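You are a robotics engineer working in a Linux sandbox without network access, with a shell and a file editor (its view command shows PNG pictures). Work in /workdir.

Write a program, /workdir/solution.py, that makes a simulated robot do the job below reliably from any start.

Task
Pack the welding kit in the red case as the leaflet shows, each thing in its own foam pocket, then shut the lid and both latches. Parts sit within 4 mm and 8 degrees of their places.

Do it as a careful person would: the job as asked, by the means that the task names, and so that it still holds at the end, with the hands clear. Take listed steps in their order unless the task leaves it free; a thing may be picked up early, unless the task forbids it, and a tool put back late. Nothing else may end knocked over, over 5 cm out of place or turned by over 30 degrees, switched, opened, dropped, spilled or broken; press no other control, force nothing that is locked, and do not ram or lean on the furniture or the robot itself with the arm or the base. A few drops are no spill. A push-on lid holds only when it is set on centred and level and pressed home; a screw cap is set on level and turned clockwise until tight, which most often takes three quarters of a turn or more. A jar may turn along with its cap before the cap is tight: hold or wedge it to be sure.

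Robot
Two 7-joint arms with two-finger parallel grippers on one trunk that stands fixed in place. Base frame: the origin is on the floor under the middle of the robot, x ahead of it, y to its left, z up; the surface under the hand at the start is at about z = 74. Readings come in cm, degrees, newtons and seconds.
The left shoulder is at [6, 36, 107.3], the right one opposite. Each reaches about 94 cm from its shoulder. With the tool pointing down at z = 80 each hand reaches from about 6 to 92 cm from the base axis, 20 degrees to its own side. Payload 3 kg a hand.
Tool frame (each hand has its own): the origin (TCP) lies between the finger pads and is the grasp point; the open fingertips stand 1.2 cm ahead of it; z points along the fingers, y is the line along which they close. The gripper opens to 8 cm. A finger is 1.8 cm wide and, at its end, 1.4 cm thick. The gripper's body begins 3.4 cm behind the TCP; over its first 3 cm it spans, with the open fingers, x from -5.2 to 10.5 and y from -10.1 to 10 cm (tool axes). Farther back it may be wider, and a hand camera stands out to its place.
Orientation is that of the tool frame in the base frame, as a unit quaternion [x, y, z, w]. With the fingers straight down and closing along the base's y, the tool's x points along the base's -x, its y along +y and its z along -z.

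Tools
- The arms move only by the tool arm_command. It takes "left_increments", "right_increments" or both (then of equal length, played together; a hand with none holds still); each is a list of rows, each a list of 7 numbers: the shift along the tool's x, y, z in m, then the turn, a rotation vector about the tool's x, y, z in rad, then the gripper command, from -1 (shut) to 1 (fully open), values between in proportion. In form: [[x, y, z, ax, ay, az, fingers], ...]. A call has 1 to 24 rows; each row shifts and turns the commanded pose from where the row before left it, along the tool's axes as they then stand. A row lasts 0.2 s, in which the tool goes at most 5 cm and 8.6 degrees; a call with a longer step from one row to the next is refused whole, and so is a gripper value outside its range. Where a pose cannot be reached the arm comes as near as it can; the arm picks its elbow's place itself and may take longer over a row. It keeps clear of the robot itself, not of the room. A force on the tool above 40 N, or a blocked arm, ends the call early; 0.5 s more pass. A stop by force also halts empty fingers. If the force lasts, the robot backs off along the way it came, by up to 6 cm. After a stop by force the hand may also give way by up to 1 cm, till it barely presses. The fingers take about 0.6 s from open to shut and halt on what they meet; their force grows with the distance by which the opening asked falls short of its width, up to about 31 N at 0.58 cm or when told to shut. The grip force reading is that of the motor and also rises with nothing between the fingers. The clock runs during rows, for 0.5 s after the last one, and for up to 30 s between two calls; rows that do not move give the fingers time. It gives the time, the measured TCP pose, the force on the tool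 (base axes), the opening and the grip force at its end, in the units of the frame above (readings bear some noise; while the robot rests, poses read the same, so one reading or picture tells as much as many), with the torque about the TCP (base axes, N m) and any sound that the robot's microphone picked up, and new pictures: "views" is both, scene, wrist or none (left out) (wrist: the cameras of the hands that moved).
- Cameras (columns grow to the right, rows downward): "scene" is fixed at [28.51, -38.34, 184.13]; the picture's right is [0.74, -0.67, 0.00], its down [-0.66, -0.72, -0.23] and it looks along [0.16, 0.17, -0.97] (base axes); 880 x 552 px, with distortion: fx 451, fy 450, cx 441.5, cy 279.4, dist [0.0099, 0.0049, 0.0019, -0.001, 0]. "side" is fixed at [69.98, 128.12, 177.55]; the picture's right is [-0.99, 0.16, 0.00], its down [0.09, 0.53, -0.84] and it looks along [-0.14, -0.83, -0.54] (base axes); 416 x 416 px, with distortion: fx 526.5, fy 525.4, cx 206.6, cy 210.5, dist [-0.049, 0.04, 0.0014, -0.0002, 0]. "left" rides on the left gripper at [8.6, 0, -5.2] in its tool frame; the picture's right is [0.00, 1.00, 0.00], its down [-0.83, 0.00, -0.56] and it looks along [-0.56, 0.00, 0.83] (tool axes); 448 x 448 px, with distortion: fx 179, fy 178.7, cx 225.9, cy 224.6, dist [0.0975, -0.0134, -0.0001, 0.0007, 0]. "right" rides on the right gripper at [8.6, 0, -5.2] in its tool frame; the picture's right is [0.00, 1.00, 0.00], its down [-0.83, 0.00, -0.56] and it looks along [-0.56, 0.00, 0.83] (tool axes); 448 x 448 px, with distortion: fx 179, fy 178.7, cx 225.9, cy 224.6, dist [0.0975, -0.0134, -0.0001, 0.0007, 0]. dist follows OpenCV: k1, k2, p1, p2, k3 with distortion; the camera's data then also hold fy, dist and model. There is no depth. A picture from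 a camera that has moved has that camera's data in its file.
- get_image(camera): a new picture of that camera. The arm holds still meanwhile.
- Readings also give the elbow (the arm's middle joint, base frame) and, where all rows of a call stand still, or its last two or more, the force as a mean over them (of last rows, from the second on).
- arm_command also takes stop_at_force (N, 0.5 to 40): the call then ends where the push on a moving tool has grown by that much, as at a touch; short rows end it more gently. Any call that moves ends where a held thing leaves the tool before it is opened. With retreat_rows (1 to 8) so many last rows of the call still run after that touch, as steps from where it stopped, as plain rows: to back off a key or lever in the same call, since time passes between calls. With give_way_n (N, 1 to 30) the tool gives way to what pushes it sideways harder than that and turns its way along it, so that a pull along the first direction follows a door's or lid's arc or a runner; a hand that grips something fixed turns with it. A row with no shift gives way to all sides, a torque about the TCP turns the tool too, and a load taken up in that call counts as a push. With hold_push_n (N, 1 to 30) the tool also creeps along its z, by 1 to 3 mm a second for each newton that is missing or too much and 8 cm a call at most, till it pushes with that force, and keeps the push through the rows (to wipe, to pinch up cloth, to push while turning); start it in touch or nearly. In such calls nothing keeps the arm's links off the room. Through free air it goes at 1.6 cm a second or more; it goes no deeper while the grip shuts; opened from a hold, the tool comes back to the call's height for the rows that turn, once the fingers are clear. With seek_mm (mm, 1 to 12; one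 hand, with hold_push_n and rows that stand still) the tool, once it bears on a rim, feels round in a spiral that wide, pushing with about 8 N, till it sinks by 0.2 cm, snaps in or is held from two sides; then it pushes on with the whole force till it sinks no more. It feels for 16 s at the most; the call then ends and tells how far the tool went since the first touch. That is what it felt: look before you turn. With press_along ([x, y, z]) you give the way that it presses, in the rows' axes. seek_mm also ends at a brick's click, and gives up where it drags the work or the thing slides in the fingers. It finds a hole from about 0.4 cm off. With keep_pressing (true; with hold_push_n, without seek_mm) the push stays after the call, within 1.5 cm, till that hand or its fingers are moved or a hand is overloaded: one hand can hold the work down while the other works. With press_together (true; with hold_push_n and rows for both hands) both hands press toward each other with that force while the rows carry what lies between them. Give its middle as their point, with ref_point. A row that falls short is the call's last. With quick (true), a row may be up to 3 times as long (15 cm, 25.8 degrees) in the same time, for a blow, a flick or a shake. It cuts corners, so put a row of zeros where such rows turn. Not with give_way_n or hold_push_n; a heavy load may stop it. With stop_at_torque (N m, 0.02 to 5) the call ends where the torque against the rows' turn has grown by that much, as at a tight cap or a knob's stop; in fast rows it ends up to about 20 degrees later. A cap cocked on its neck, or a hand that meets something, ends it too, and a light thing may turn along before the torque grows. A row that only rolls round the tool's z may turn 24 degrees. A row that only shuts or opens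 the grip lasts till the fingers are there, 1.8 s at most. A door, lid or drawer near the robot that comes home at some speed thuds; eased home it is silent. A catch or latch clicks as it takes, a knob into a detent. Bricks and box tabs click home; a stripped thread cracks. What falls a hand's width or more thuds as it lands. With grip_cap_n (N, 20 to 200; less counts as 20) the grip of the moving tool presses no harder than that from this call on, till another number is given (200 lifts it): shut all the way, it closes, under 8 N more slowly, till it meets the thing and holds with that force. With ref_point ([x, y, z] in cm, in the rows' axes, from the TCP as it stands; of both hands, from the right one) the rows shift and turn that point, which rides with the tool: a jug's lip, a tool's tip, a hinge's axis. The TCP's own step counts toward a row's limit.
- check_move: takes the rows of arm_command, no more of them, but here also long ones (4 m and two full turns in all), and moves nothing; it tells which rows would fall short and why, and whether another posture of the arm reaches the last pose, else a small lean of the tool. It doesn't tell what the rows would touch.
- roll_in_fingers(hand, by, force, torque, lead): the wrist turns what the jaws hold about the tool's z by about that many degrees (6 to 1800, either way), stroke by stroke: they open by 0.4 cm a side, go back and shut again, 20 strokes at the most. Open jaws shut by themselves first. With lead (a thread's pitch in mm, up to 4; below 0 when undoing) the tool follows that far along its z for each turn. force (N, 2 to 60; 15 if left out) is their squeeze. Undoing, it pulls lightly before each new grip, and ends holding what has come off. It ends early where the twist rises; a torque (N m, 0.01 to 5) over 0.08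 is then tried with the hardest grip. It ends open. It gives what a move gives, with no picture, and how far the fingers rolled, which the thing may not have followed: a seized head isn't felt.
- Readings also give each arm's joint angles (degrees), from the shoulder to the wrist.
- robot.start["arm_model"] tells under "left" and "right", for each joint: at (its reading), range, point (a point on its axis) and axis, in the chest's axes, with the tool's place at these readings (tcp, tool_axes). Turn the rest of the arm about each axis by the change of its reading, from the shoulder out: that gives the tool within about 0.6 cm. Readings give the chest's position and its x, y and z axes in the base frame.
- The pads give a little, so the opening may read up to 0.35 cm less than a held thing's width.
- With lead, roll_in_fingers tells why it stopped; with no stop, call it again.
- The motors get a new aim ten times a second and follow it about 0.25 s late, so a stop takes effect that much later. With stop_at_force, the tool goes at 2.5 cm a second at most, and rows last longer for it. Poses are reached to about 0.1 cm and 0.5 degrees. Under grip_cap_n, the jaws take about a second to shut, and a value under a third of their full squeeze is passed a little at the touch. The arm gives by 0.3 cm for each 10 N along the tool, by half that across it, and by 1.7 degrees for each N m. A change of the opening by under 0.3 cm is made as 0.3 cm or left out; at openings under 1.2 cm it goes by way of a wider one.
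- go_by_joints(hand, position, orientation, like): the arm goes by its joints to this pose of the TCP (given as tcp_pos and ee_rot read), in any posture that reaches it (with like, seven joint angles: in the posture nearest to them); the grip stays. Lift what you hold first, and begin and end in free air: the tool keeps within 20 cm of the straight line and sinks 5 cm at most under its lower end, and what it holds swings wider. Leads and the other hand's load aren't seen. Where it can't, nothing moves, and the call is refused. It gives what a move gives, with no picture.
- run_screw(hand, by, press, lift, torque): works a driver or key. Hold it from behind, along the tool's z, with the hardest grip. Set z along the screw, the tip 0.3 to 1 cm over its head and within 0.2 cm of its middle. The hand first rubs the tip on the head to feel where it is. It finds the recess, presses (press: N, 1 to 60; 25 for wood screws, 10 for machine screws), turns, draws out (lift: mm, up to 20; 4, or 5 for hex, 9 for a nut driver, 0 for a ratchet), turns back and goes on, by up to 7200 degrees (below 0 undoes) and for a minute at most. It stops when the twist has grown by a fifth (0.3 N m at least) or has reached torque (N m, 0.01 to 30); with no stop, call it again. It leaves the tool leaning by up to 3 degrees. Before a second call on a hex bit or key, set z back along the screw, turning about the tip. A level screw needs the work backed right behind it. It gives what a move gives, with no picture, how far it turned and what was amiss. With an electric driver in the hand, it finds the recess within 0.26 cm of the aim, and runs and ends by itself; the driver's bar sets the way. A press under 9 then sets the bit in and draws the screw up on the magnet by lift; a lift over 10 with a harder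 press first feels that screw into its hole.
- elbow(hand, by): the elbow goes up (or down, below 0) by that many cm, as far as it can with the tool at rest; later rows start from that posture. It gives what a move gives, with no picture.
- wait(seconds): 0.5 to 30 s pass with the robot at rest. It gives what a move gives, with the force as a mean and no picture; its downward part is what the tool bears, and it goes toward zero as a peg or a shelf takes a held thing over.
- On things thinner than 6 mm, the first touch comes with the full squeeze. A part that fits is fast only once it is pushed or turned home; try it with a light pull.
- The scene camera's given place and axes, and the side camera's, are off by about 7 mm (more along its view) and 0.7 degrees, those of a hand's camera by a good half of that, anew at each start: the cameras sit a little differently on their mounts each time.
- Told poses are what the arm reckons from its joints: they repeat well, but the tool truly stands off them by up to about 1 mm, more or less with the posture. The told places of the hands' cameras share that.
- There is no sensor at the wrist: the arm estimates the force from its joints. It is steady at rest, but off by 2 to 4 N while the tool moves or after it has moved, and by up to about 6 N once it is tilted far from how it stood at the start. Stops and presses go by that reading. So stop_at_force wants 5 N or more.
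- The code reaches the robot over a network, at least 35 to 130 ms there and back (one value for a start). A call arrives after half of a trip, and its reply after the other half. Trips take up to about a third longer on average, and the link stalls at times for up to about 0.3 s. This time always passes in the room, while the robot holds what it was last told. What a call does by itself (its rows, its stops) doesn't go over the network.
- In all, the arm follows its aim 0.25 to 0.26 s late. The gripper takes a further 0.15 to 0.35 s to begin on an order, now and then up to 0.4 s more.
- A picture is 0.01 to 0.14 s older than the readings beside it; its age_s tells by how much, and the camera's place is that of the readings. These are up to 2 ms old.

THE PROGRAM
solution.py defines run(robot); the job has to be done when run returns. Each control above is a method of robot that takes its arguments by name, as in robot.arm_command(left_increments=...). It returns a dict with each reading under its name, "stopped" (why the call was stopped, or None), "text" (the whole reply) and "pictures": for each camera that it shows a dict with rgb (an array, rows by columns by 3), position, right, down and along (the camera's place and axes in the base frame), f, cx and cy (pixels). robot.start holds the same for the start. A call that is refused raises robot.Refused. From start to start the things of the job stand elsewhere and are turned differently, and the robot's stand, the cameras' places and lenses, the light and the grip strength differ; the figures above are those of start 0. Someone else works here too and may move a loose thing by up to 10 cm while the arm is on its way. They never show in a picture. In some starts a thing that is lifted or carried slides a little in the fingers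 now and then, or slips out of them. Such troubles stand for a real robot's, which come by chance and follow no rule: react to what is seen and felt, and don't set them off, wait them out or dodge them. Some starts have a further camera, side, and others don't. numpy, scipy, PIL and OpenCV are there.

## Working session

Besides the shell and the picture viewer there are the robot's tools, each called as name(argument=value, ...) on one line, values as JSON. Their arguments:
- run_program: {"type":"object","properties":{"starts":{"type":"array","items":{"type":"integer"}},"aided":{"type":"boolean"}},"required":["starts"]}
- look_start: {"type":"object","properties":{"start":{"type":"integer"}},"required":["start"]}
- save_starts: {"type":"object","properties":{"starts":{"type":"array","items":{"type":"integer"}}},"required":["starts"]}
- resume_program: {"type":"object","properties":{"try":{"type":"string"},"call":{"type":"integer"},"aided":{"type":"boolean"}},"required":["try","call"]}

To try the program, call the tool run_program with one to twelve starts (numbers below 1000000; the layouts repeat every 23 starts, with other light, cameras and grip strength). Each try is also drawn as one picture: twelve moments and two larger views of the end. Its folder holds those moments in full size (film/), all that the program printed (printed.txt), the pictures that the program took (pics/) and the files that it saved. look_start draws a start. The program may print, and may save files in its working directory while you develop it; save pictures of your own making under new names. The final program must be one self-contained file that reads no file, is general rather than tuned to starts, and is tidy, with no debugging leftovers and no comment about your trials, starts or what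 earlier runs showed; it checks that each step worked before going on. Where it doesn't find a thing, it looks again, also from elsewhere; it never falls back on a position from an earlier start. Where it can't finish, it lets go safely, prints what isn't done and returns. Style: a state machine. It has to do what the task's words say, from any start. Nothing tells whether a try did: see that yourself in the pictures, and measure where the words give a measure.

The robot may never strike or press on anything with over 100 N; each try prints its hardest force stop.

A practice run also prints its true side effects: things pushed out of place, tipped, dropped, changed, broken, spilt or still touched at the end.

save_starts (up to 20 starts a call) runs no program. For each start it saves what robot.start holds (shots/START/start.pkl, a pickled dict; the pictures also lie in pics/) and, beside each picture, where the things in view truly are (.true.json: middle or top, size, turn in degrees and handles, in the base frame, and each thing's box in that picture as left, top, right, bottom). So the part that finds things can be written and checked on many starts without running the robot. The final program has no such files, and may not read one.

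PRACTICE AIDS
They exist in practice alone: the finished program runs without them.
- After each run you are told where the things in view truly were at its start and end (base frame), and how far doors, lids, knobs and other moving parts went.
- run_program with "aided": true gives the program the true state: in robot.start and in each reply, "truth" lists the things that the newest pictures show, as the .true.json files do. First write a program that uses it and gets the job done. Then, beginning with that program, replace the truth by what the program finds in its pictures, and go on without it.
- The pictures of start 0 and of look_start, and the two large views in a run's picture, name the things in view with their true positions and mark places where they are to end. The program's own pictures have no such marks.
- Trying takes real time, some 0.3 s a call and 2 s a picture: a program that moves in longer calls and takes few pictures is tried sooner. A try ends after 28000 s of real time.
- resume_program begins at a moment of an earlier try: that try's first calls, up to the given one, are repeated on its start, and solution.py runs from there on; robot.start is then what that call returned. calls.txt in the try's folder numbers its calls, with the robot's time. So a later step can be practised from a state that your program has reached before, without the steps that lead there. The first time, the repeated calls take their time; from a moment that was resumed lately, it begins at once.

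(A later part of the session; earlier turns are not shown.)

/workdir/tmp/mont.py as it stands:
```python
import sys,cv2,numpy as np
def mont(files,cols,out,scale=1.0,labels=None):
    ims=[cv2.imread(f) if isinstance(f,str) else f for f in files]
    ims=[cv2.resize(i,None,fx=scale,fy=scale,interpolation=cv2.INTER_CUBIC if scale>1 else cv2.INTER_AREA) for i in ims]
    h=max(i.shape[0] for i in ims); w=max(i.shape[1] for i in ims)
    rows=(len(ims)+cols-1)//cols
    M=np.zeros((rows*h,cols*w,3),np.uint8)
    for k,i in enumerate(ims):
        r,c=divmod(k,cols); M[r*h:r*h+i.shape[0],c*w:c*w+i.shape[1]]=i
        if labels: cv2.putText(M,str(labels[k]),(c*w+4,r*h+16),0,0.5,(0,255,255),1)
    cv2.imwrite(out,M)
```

View /workdir/tmp/a.png

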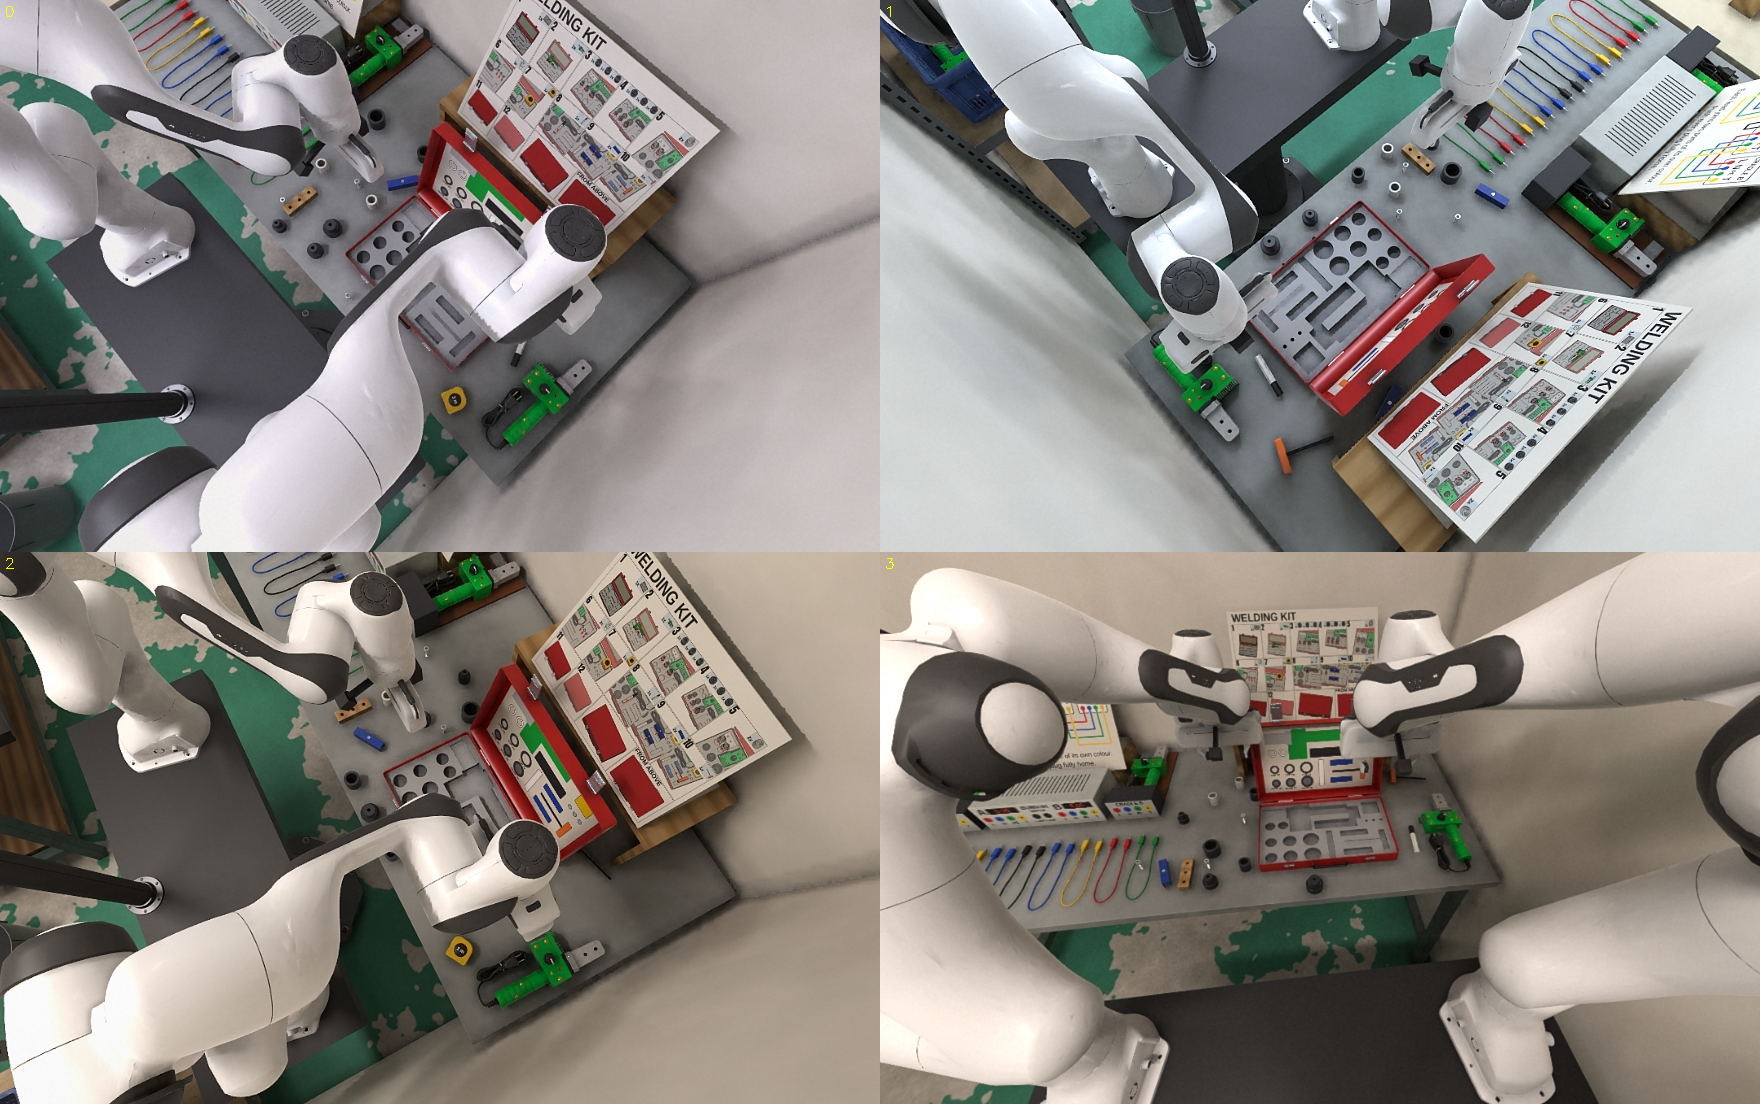

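View /workdir/tmp/b.png

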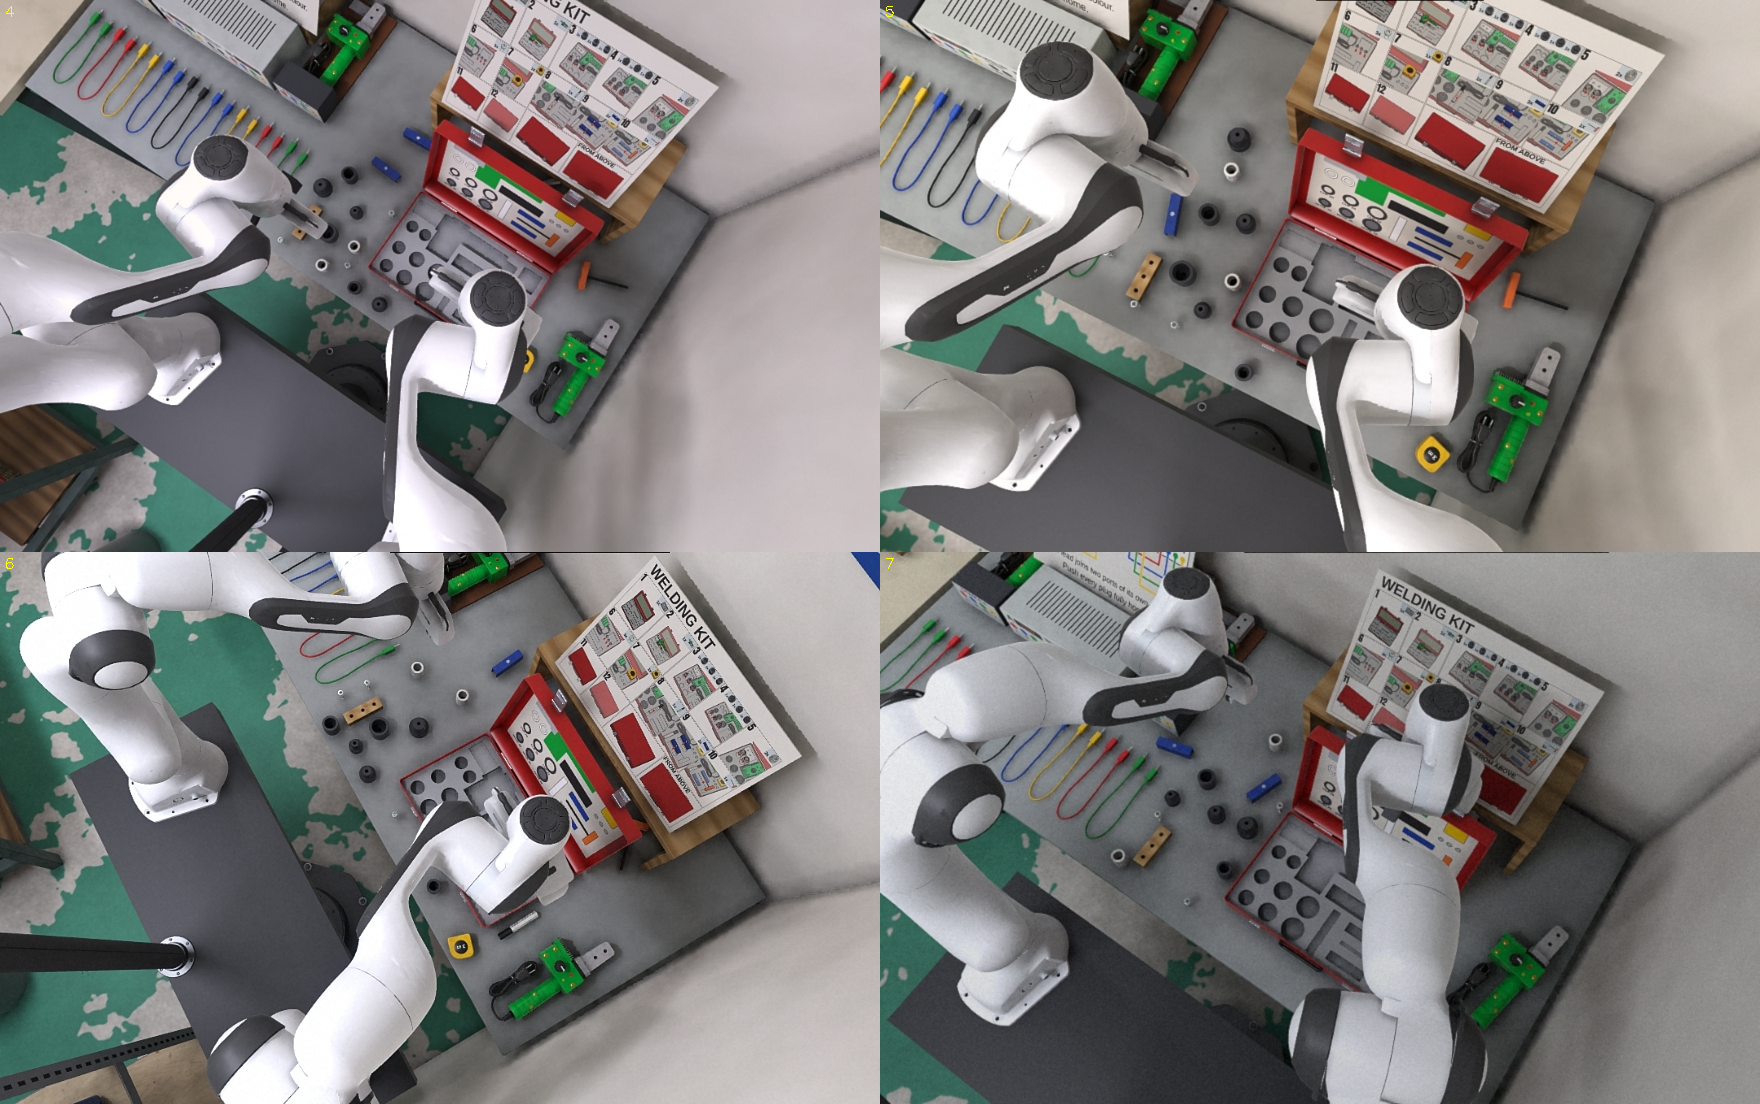

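```bash
cd /workdir; python3 - <<'E'
import json,pickle,collections
for i in range(23):
    al={}
    for c in ['scene','left','right','side']:
        t=json.load(open(f'/workdir/shots/{i}/pics/000_{c}.true.json'))['things']
    print(i,' | '.join(f"{''.join(w[:3] for w in x['name'].split()[-3:])} {x['centre'][0]:.0f},{x['centre'][1]:.0f}" + (f" y{x['yaw']:.0f}" if x['size'][0]!=x['size'][1] or 'tape' in x['name'] else '') for x in t))
names=collections.Counter()
keys=set()
for i in range(23):
    for x in json.load(open(f'/workdir/shots/{i}/pics/000_scene.true.json'))['things']:
        names[(x['name'],tuple(x['size']),x['tilt'])]+=1; keys|=set(x)
for k,v in names.items(): print(k,v)
print(keys)
E
```

```text
0 wittiefle 45,-56 y179 | smacupdie 55,13 | smanosdie 28,18 | medcupdie 68,7 | mednosdie 30,6 | larcupdie 66,24 | larnosdie 37,8 | diebol 29,-8 | diebol 33,22 | diebol 50,13 | whitricou 46,23 | whitricou 49,6 | blustafoo 58,5 y-30 | blustafoo 63,-4 y-110 | yeltapmea 31,-43 y-111 | pipmar 51,-45 y112
1 wittiefle 51,-54 y-179 | smacupdie 39,5 | smanosdie 45,25 | medcupdie 80,-8 | mednosdie 39,-11 | larcupdie 54,22 | larnosdie 38,-23 | diebol 53,5 | diebol 46,15 | diebol 64,14 | whitricou 40,15 | whitricou 48,9 | blustafoo 65,25 y-167 | blustafoo 83,-28 y106 | yeltapmea 46,-43 y-81 | pipmar 61,-43 y-101
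2 wittiefle 55,-56 y179 | smacupdie 38,-18 | smanosdie 75,15 | medcupdie 38,2 | mednosdie 60,9 | larcupdie 72,5 | larnosdie 38,-7 | diebol 46,32 | diebol 70,25 | diebol 64,4 | whitricou 63,21 | whitricou 55,18 | blustafoo 46,10 y-60 | yeltapmea 42,-45 y-60 | pipmar 61,-46 y-70 | oradiekey 79,-41 y104
3 wittiefle 53,-44 y179 | smacupdie 47,14 | smanosdie 67,34 | medcupdie 75,12 | mednosdie 43,23 | larcupdie 53,23 | larnosdie 39,-4 | diebol 48,24 | diebol 64,15 | diebol 50,42 | whitricou 81,17 | whitricou 74,25 | blustafoo 85,-4 y-74 | blustafoo 47,35 y-163 | yeltapmea 84,-23 y-50 | pipmar 51,-34 y-96
4 wittiefle 53,-44 y-179 | smacupdie 39,10 | smanosdie 55,21 | medcupdie 62,28 | mednosdie 39,3 | larcupdie 47,23 | larnosdie 55,31 | diebol 39,32 | diebol 59,13 | diebol 43,14 | whitricou 39,20 | whitricou 47,16 | blustafoo 68,21 y-94 | blustafoo 79,19 y-87 | yeltapmea 48,-33 y-88 | pipmar 87,-13 y42
5 wittiefle 43,-43 y-180 | smacupdie 28,4 | smanosdie 35,16 | medcupdie 52,24 | mednosdie 54,17 | larcupdie 40,23 | larnosdie 69,26 | diebol 31,28 | diebol 37,38 | diebol 30,20 | whitricou 62,24 | whitricou 42,14 | blustafoo 66,8 y-6 | blustafoo 49,30 y-162 | yeltapmea 30,-33 y71 | pipmar 73,-18 y-145
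6 wittiefle 52,-44 y-177 | smacupdie 40,-15 | smanosdie 40,23 | medcupdie 38,30 | mednosdie 40,16 | larcupdie 47,24 | larnosdie 55,20 | diebol 40,4 | diebol 50,34 | diebol 43,35 | whitricou 68,21 | whitricou 62,32 | blustafoo 76,5 y175 | blustafoo 82,23 y7 | yeltapmea 39,-29 y163 | pipmar 52,-31 y92
7 wittiefle 54,-44 y169 | smacupdie 40,14 | smanosdie 47,33 | medcupdie 54,29 | mednosdie 49,23 | larcupdie 65,3 | larnosdie 50,16 | diebol 30,16 | diebol 58,13 | diebol 42,32 | whitricou 70,22 | whitricou 30,33 | blustafoo 57,40 y-77 | blustafoo 60,18 y163 | yeltapmea 34,-39 y-141 | pipmar 81,-18 y-16
8 wittiefle 52,-55 y-178 | smacupdie 42,26 | smanosdie 69,14 | medcupdie 74,3 | mednosdie 51,26 | larcupdie 50,7 | larnosdie 62,22 | diebol 40,-15 | diebol 40,10 | diebol 40,-10 | whitricou 71,22 | whitricou 63,15 | blustafoo 79,11 y-143 | blustafoo 60,6 y-153 | yeltapmea 43,-43 y-87 | pipmar 53,-44 y-65
9 wittiefle 66,-50 y-5 | smacupdie 31,12 | smanosdie 55,16 | medcupdie 45,30 | mednosdie 24,8 | larcupdie 47,18 | larnosdie 38,11 | diebol 38,31 | diebol 39,19 | diebol 51,27 | whitricou 41,24 | whitricou 25,32 | blustafoo 62,30 y105 | blustafoo 65,8 y122 | yeltapmea 34,-48 y147 | pipmar 39,-40 y74
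10 wittiefle 53,-40 y-161 | smacupdie 62,17 | smanosdie 38,11 | medcupdie 43,36 | mednosdie 74,9 | larcupdie 56,22 | larnosdie 58,29 | diebol 56,16 | diebol 70,21 | diebol 45,41 | whitricou 40,29 | whitricou 72,32 | blustafoo 83,6 y-28 | blustafoo 41,22 y-14 | yeltapmea 78,-43 y117 | pipmar 85,-25 y-125
11 wittiefle 56,-55 y178 | smacupdie 39,1 | smanosdie 40,-12 | medcupdie 41,7 | mednosdie 51,6 | larcupdie 69,7 | larnosdie 70,16 | diebol 40,16 | diebol 61,12 | diebol 36,6 | whitricou 58,7 | whitricou 78,14 | blustafoo 80,-7 y22 | blustafoo 57,15 y96 | yeltapmea 43,-44 y-79 | pipmar 63,-45 y-83
12 wittiefle 48,-45 y177 | smacupdie 46,18 | smanosdie 47,27 | medcupdie 66,3 | mednosdie 30,15 | larcupdie 28,-3 | larnosdie 30,23 | diebol 40,16 | diebol 51,27 | diebol 29,33 | whitricou 68,37 | whitricou 54,34 | blustafoo 55,20 y117 | blustafoo 63,27 y-97 | yeltapmea 29,-25 y-111 | pipmar 56,-33 y-103
13 wittiefle 49,-65 y-177 | smacupdie 76,-10 | smanosdie 30,-26 | medcupdie 33,-4 | mednosdie 48,8 | larcupdie 41,16 | larnosdie 76,1 | diebol 42,5 | diebol 42,-6 | diebol 28,5 | whitricou 66,-6 | whitricou 68,5 | blustafoo 52,-2 y-131 | blustafoo 74,-28 y59 | yeltapmea 42,-54 y-101 | pipmar 72,-44 y-161
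14 wittiefle 43,-43 y180 | smacupdie 53,34 | smanosdie 43,21 | medcupdie 51,27 | mednosdie 29,-2 | larcupdie 27,36 | larnosdie 33,15 | diebol 34,36 | diebol 54,21 | diebol 57,14 | whitricou 30,29 | whitricou 33,24 | blustafoo 75,8 y130 | blustafoo 44,13 y-173 | yeltapmea 32,-33 y89 | pipmar 43,-31 y-84
15 wittiefle 56,-37 y175 | smacupdie 39,29 | smanosdie 73,35 | medcupdie 64,27 | mednosdie 74,20 | larcupdie 56,18 | larnosdie 49,14 | diebol 41,36 | diebol 50,41 | diebol 62,35 | whitricou 40,20 | whitricou 47,35 | blustafoo 65,19 y37 | blustafoo 85,5 y-80 | yeltapmea 39,1 y71 | pipmar 39,-14 y-12
16 wittiefle 49,-48 y172 | smacupdie 33,-0 | smanosdie 41,12 | medcupdie 60,10 | mednosdie 33,-8 | larcupdie 55,21 | larnosdie 49,10 | diebol 41,32 | diebol 63,19 | diebol 70,26 | whitricou 36,16 | whitricou 60,28 | blustafoo 79,2 y131 | blustafoo 74,18 y97 | yeltapmea 34,-31 y167 | pipmar 73,-29 y-57
17 wittiefle 43,-45 y178 | smacupdie 50,28 | smanosdie 31,17 | medcupdie 29,7 | mednosdie 30,36 | larcupdie 57,21 | larnosdie 49,18 | diebol 64,36 | diebol 73,22 | diebol 29,2 | whitricou 58,30 | whitricou 38,22 | blustafoo 71,-10 y106 | blustafoo 70,1 y-13 | pipmar 49,-32 y103 | oradiekey 76,-38 y168
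18 wittiefle 48,-61 y2 | smacupdie 68,19 | smanosdie 33,-20 | medcupdie 40,1 | mednosdie 33,-2 | larcupdie 49,6 | larnosdie 66,1 | diebol 46,20 | diebol 72,-3 | diebol 58,19 | whitricou 61,12 | whitricou 51,14 | blustafoo 38,20 y17 | blustafoo 78,11 y97 | yeltapmea 48,-50 y-118 | pipmar 70,-58 y75
19 wittiefle 51,-49 y176 | smacupdie 55,29 | smanosdie 35,-11 | medcupdie 38,15 | mednosdie 52,22 | larcupdie 57,13 | larnosdie 36,29 | diebol 64,14 | diebol 36,-6 | diebol 76,11 | whitricou 44,18 | whitricou 68,7 | blustafoo 69,26 y175 | blustafoo 75,-5 y0 | yeltapmea 36,-39 y-82 | pipmar 76,-26 y6
20 wittiefle 38,-70 y180 | smacupdie 39,-9 | smanosdie 40,11 | medcupdie 63,-18 | mednosdie 33,-4 | larcupdie 43,-1 | larnosdie 22,4 | diebol 27,-11 | diebol 24,-36 | diebol 28,-1 | whitricou 23,-15 | whitricou 56,1 | blustafoo 67,-4 y-113 | blustafoo 62,-28 y-148 | yeltapmea 24,-50 y8 | pipmar 66,-46 y-20
21 wittiefle 56,-44 y-178 | smacupdie 49,18 | smanosdie 40,16 | medcupdie 80,15 | mednosdie 55,23 | larcupdie 69,17 | larnosdie 55,16 | diebol 43,34 | diebol 40,23 | diebol 40,35 | whitricou 62,22 | whitricou 60,31 | blustafoo 68,29 y-89 | blustafoo 81,21 y154 | yeltapmea 43,-34 y-85 | pipmar 54,-35 y-91
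22 wittiefle 53,-55 y180 | smacupdie 66,23 | smanosdie 54,24 | medcupdie 84,17 | mednosdie 38,24 | larcupdie 79,3 | larnosdie 49,7 | diebol 66,19 | diebol 38,2 | diebol 72,6 | whitricou 76,18 | whitricou 57,9 | blustafoo 75,-8 y-24 | blustafoo 59,17 y159 | yeltapmea 40,-17 y-83 | pipmar 82,-27 y-123
('finished welder with tied flex', (29.2, 10.4, 5.8), 0) 23
('small cup die', (3.2, 3.2, 3.1), 0) 23
('small nose die', (3.2, 3.2, 3.5), 0) 23
('medium cup die', (3.8, 3.8, 3.2), 0) 23
('medium nose die', (3.8, 3.8, 3.6), 0) 23
('large cup die', (4.6, 4.6, 3.4), 0) 23
('large nose die', (4.6, 4.6, 3.8), 0) 23
('die bolt', (1.3, 1.3, 3.3), 0) 69
('white trial coupler', (2.9, 2.9, 3.4), 0) 46
('blue stand foot', (8.0, 2.0, 2.2), 0) 45
('yellow tape measure', (5.0, 5.0, 2.6), 0) 22
('pipe marker', (1.5, 10.0, 1.5), 0) 23
('orange die key', (12.0, 7.2, 1.6), 0) 2
{'size', 'yaw', 'name', 'centre', 'tilt', 'box', 'foot_top_z'}
```

look_start(start=1)

```text
time: 0.0
left_tcp_pos: [54.29, 10.46, 108.0]
left_ee_rot: [0.0, 1.0, 0.0, 0.0]
left_contact_force: [0.0, 0.0, 0.0]
left_ft_torque: [0.0, 0.0, 0.0]
left_width: 8.0
left_gripper_force: 0.0
left_joint angles: [21.5, -0.6, 6.3, 118.0, 0.1, 62.7, 27.8]
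left_elbow: [13.01, 32.29, 139.0]
right_tcp_pos: [54.28, -42.28, 99.75]
right_ee_rot: [0.001, 1.0, 0.0, 0.001]
right_contact_force: [0.0, 0.0, 0.0]
right_ft_torque: [0.0, 0.0, 0.0]
right_width: 8.0
right_gripper_force: 0.0
right_joint angles: [-8.6, -4.9, 1.2, 136.1, 0.2, 48.8, -7.5]
right_elbow: [11.48, -36.71, 139.51]
chest position: [0.01, 0.01, 107.32]
chest axes: [[1.0, -0.0002, 0.0], [0.0002, 1.0, 0.0], [0.0, 0.0, 1.0]]
pictures: runs/003_start1/pics/000_scene.png, runs/003_start1/pics/000_right.png, runs/003_start1/pics/000_left.png, runs/003_start1/pics/000_side.png
```

View /workdir/runs/003_start1/pics/000_scene.png

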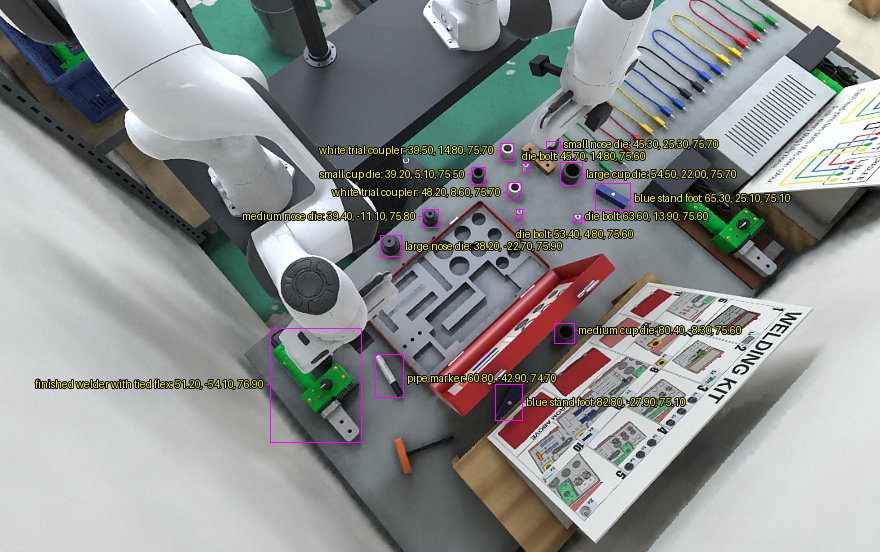

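```bash
cd /workdir; python3 -c "
import sys; sys.path.insert(0,'tmp')
from mont import *
mont([f'shots/{i}/pics/000_scene.png' for i in range(8,14)],2,'tmp/a.png',labels=range(8,14))
im=cv2.imread('shots/5/pics/000_scene.png')[0:230,400:800]
cv2.imwrite('tmp/c.png',cv2.resize(im,None,fx=4,fy=4,interpolation=cv2.INTER_CUBIC))
"
```

```text
(no output)
```

View /workdir/tmp/a.png

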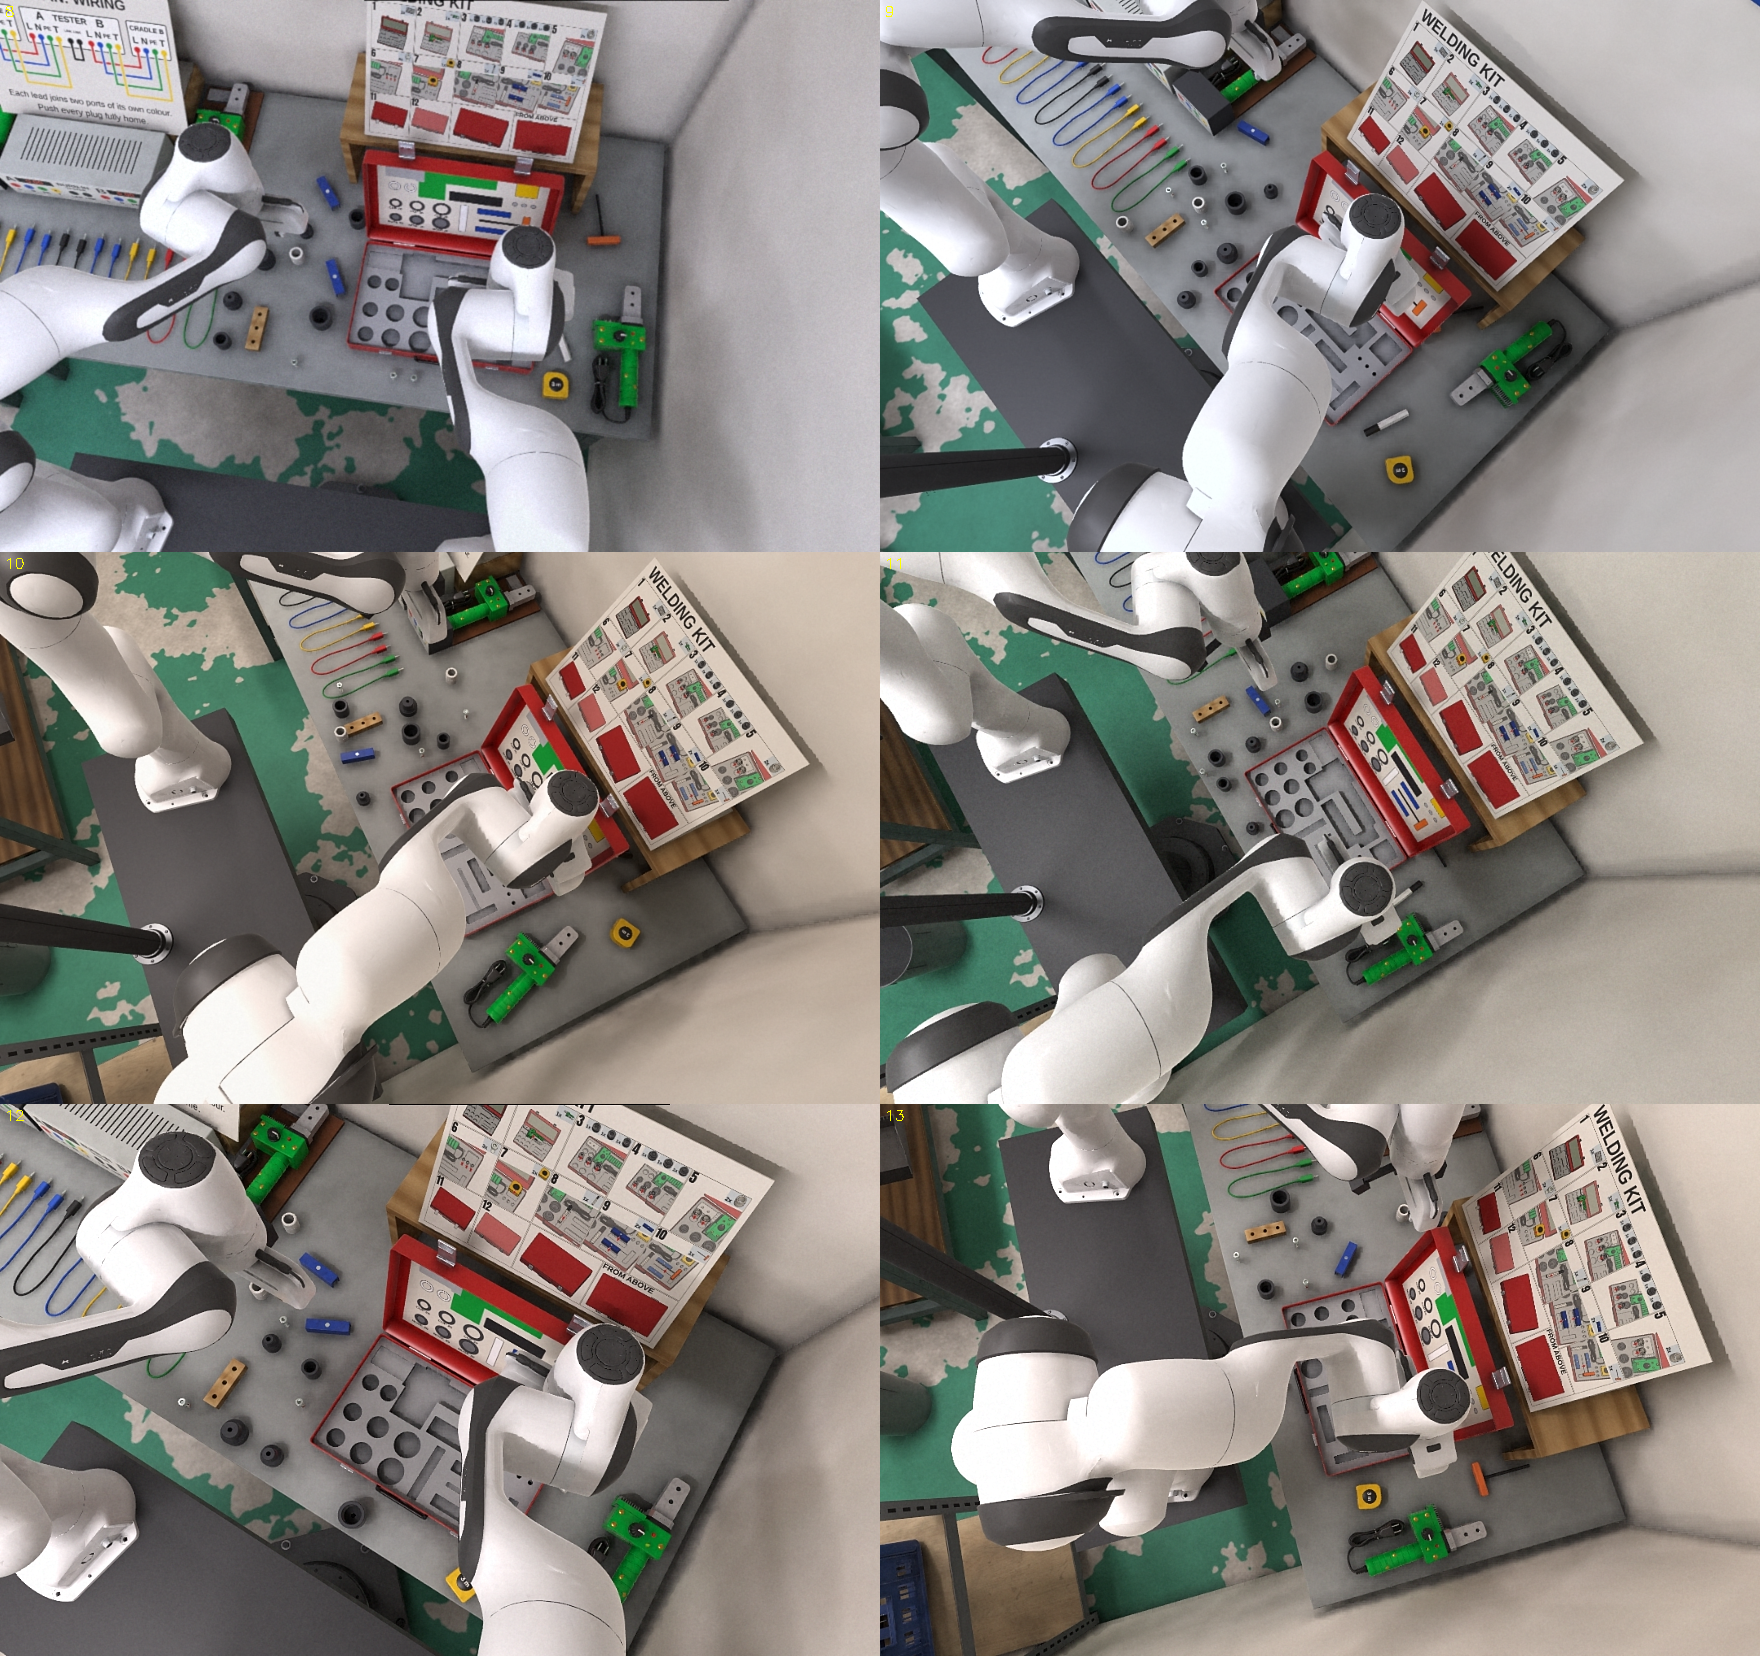

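```bash
cd /workdir; cat > tmp/geo.py <<'E'
import numpy as np, cv2, json, pickle
class Cam:
    def __init__(s,d,rgb=None):
        s.p=np.array(d['position'],float); s.R=np.array([d['right'],d['down'],d['along']],float)
        u,_,vt=np.linalg.svd(s.R); s.R=u@vt
        s.K=np.array([[d['f'],0,d['cx']],[0,d.get('fy',d['f']),d['cy']],[0,0,1.]]); s.dist=np.array(d.get('dist',[0]*5),float)
        s.rgb=d.get('rgb',rgb)
    @staticmethod
    def load(png):
        return Cam(json.load(open(png[:-4]+'.json')),cv2.imread(png)[:,:,::-1].copy())
    def proj(s,P):
        P=np.asarray(P,float); Q=(P-s.p)@s.R.T
        x=Q[...,0]/Q[...,2]; y=Q[...,1]/Q[...,2]; r=x*x+y*y; k1,k2,p1,p2,k3=s.dist
        f=1+k1*r+k2*r*r+k3*r**3
        xd=x*f+2*p1*x*y+p2*(r+2*x*x); yd=y*f+p1*(r+2*y*y)+2*p2*x*y
        return np.stack([s.K[0,0]*xd+s.K[0,2],s.K[1,1]*yd+s.K[1,2]],-1)
    def ray(s,uv):
        uv=np.asarray(uv,float); n=cv2.undistortPointsIter(uv.reshape(-1,1,2),s.K,s.dist,None,None,(3,50,1e-9)).reshape(-1,2)
        d=np.c_[n,np.ones(len(n))]@s.R; d/=np.linalg.norm(d,axis=1)[:,None]
        return d.reshape(uv.shape[:-1]+(3,))
    def onz(s,uv,z):
        d=s.ray(uv); return s.p+d*((z-s.p[2])/d[...,2])[...,None]
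    def ortho(s,o,ex,ey,w,h,res):
        g=np.mgrid[0:h,0:w].astype(float); P=np.asarray(o,float)+g[1][...,None]*res*np.asarray(ex,float)+g[0][...,None]*res*np.asarray(ey,float)
        uv=s.proj(P).astype(np.float32); Q=(P-s.p)@s.R.T
        bad=(Q[...,2]<=0)|((Q[...,0]**2+Q[...,1]**2)/Q[...,2]**2>3.2); uv[bad]=-100
        return cv2.remap(s.rgb,uv[...,0],uv[...,1],cv2.INTER_CUBIC)
def tri(obs):
    A=np.zeros((3,3));b=np.zeros(3)
    for c,uv in obs:
        d=c.ray(np.array(uv,float)); M=np.eye(3)-np.outer(d,d); A+=M;b+=M@c.p
    return np.linalg.solve(A,b)
E
python3 - <<'E'
import sys; sys.path.insert(0,'/workdir/tmp')
from geo import *; from mont import *
ims=[]
for i in range(23):
    c=Cam.load(f'/workdir/shots/{i}/pics/000_scene.png')
    o=c.ortho([110,60,74],[0,-1,0],[-1,0,0],435,285,1/3)[:,:,::-1].copy()
    for x in json.load(open(f'/workdir/shots/{i}/pics/000_scene.true.json'))['things']:
        cv2.circle(o,(int((60-x['centre'][1])*3),int((110-x['centre'][0])*3)),3,(255,0,255),1)
    ims.append(o)
mont(ims,4,'/workdir/tmp/a.png',labels=range(23))
mont([f'/workdir/shots/{i}/pics/000_side.png' for i in range(1,13)],4,'/workdir/tmp/b.png',labels=range(1,13))
E
```

```text
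(no output)
```

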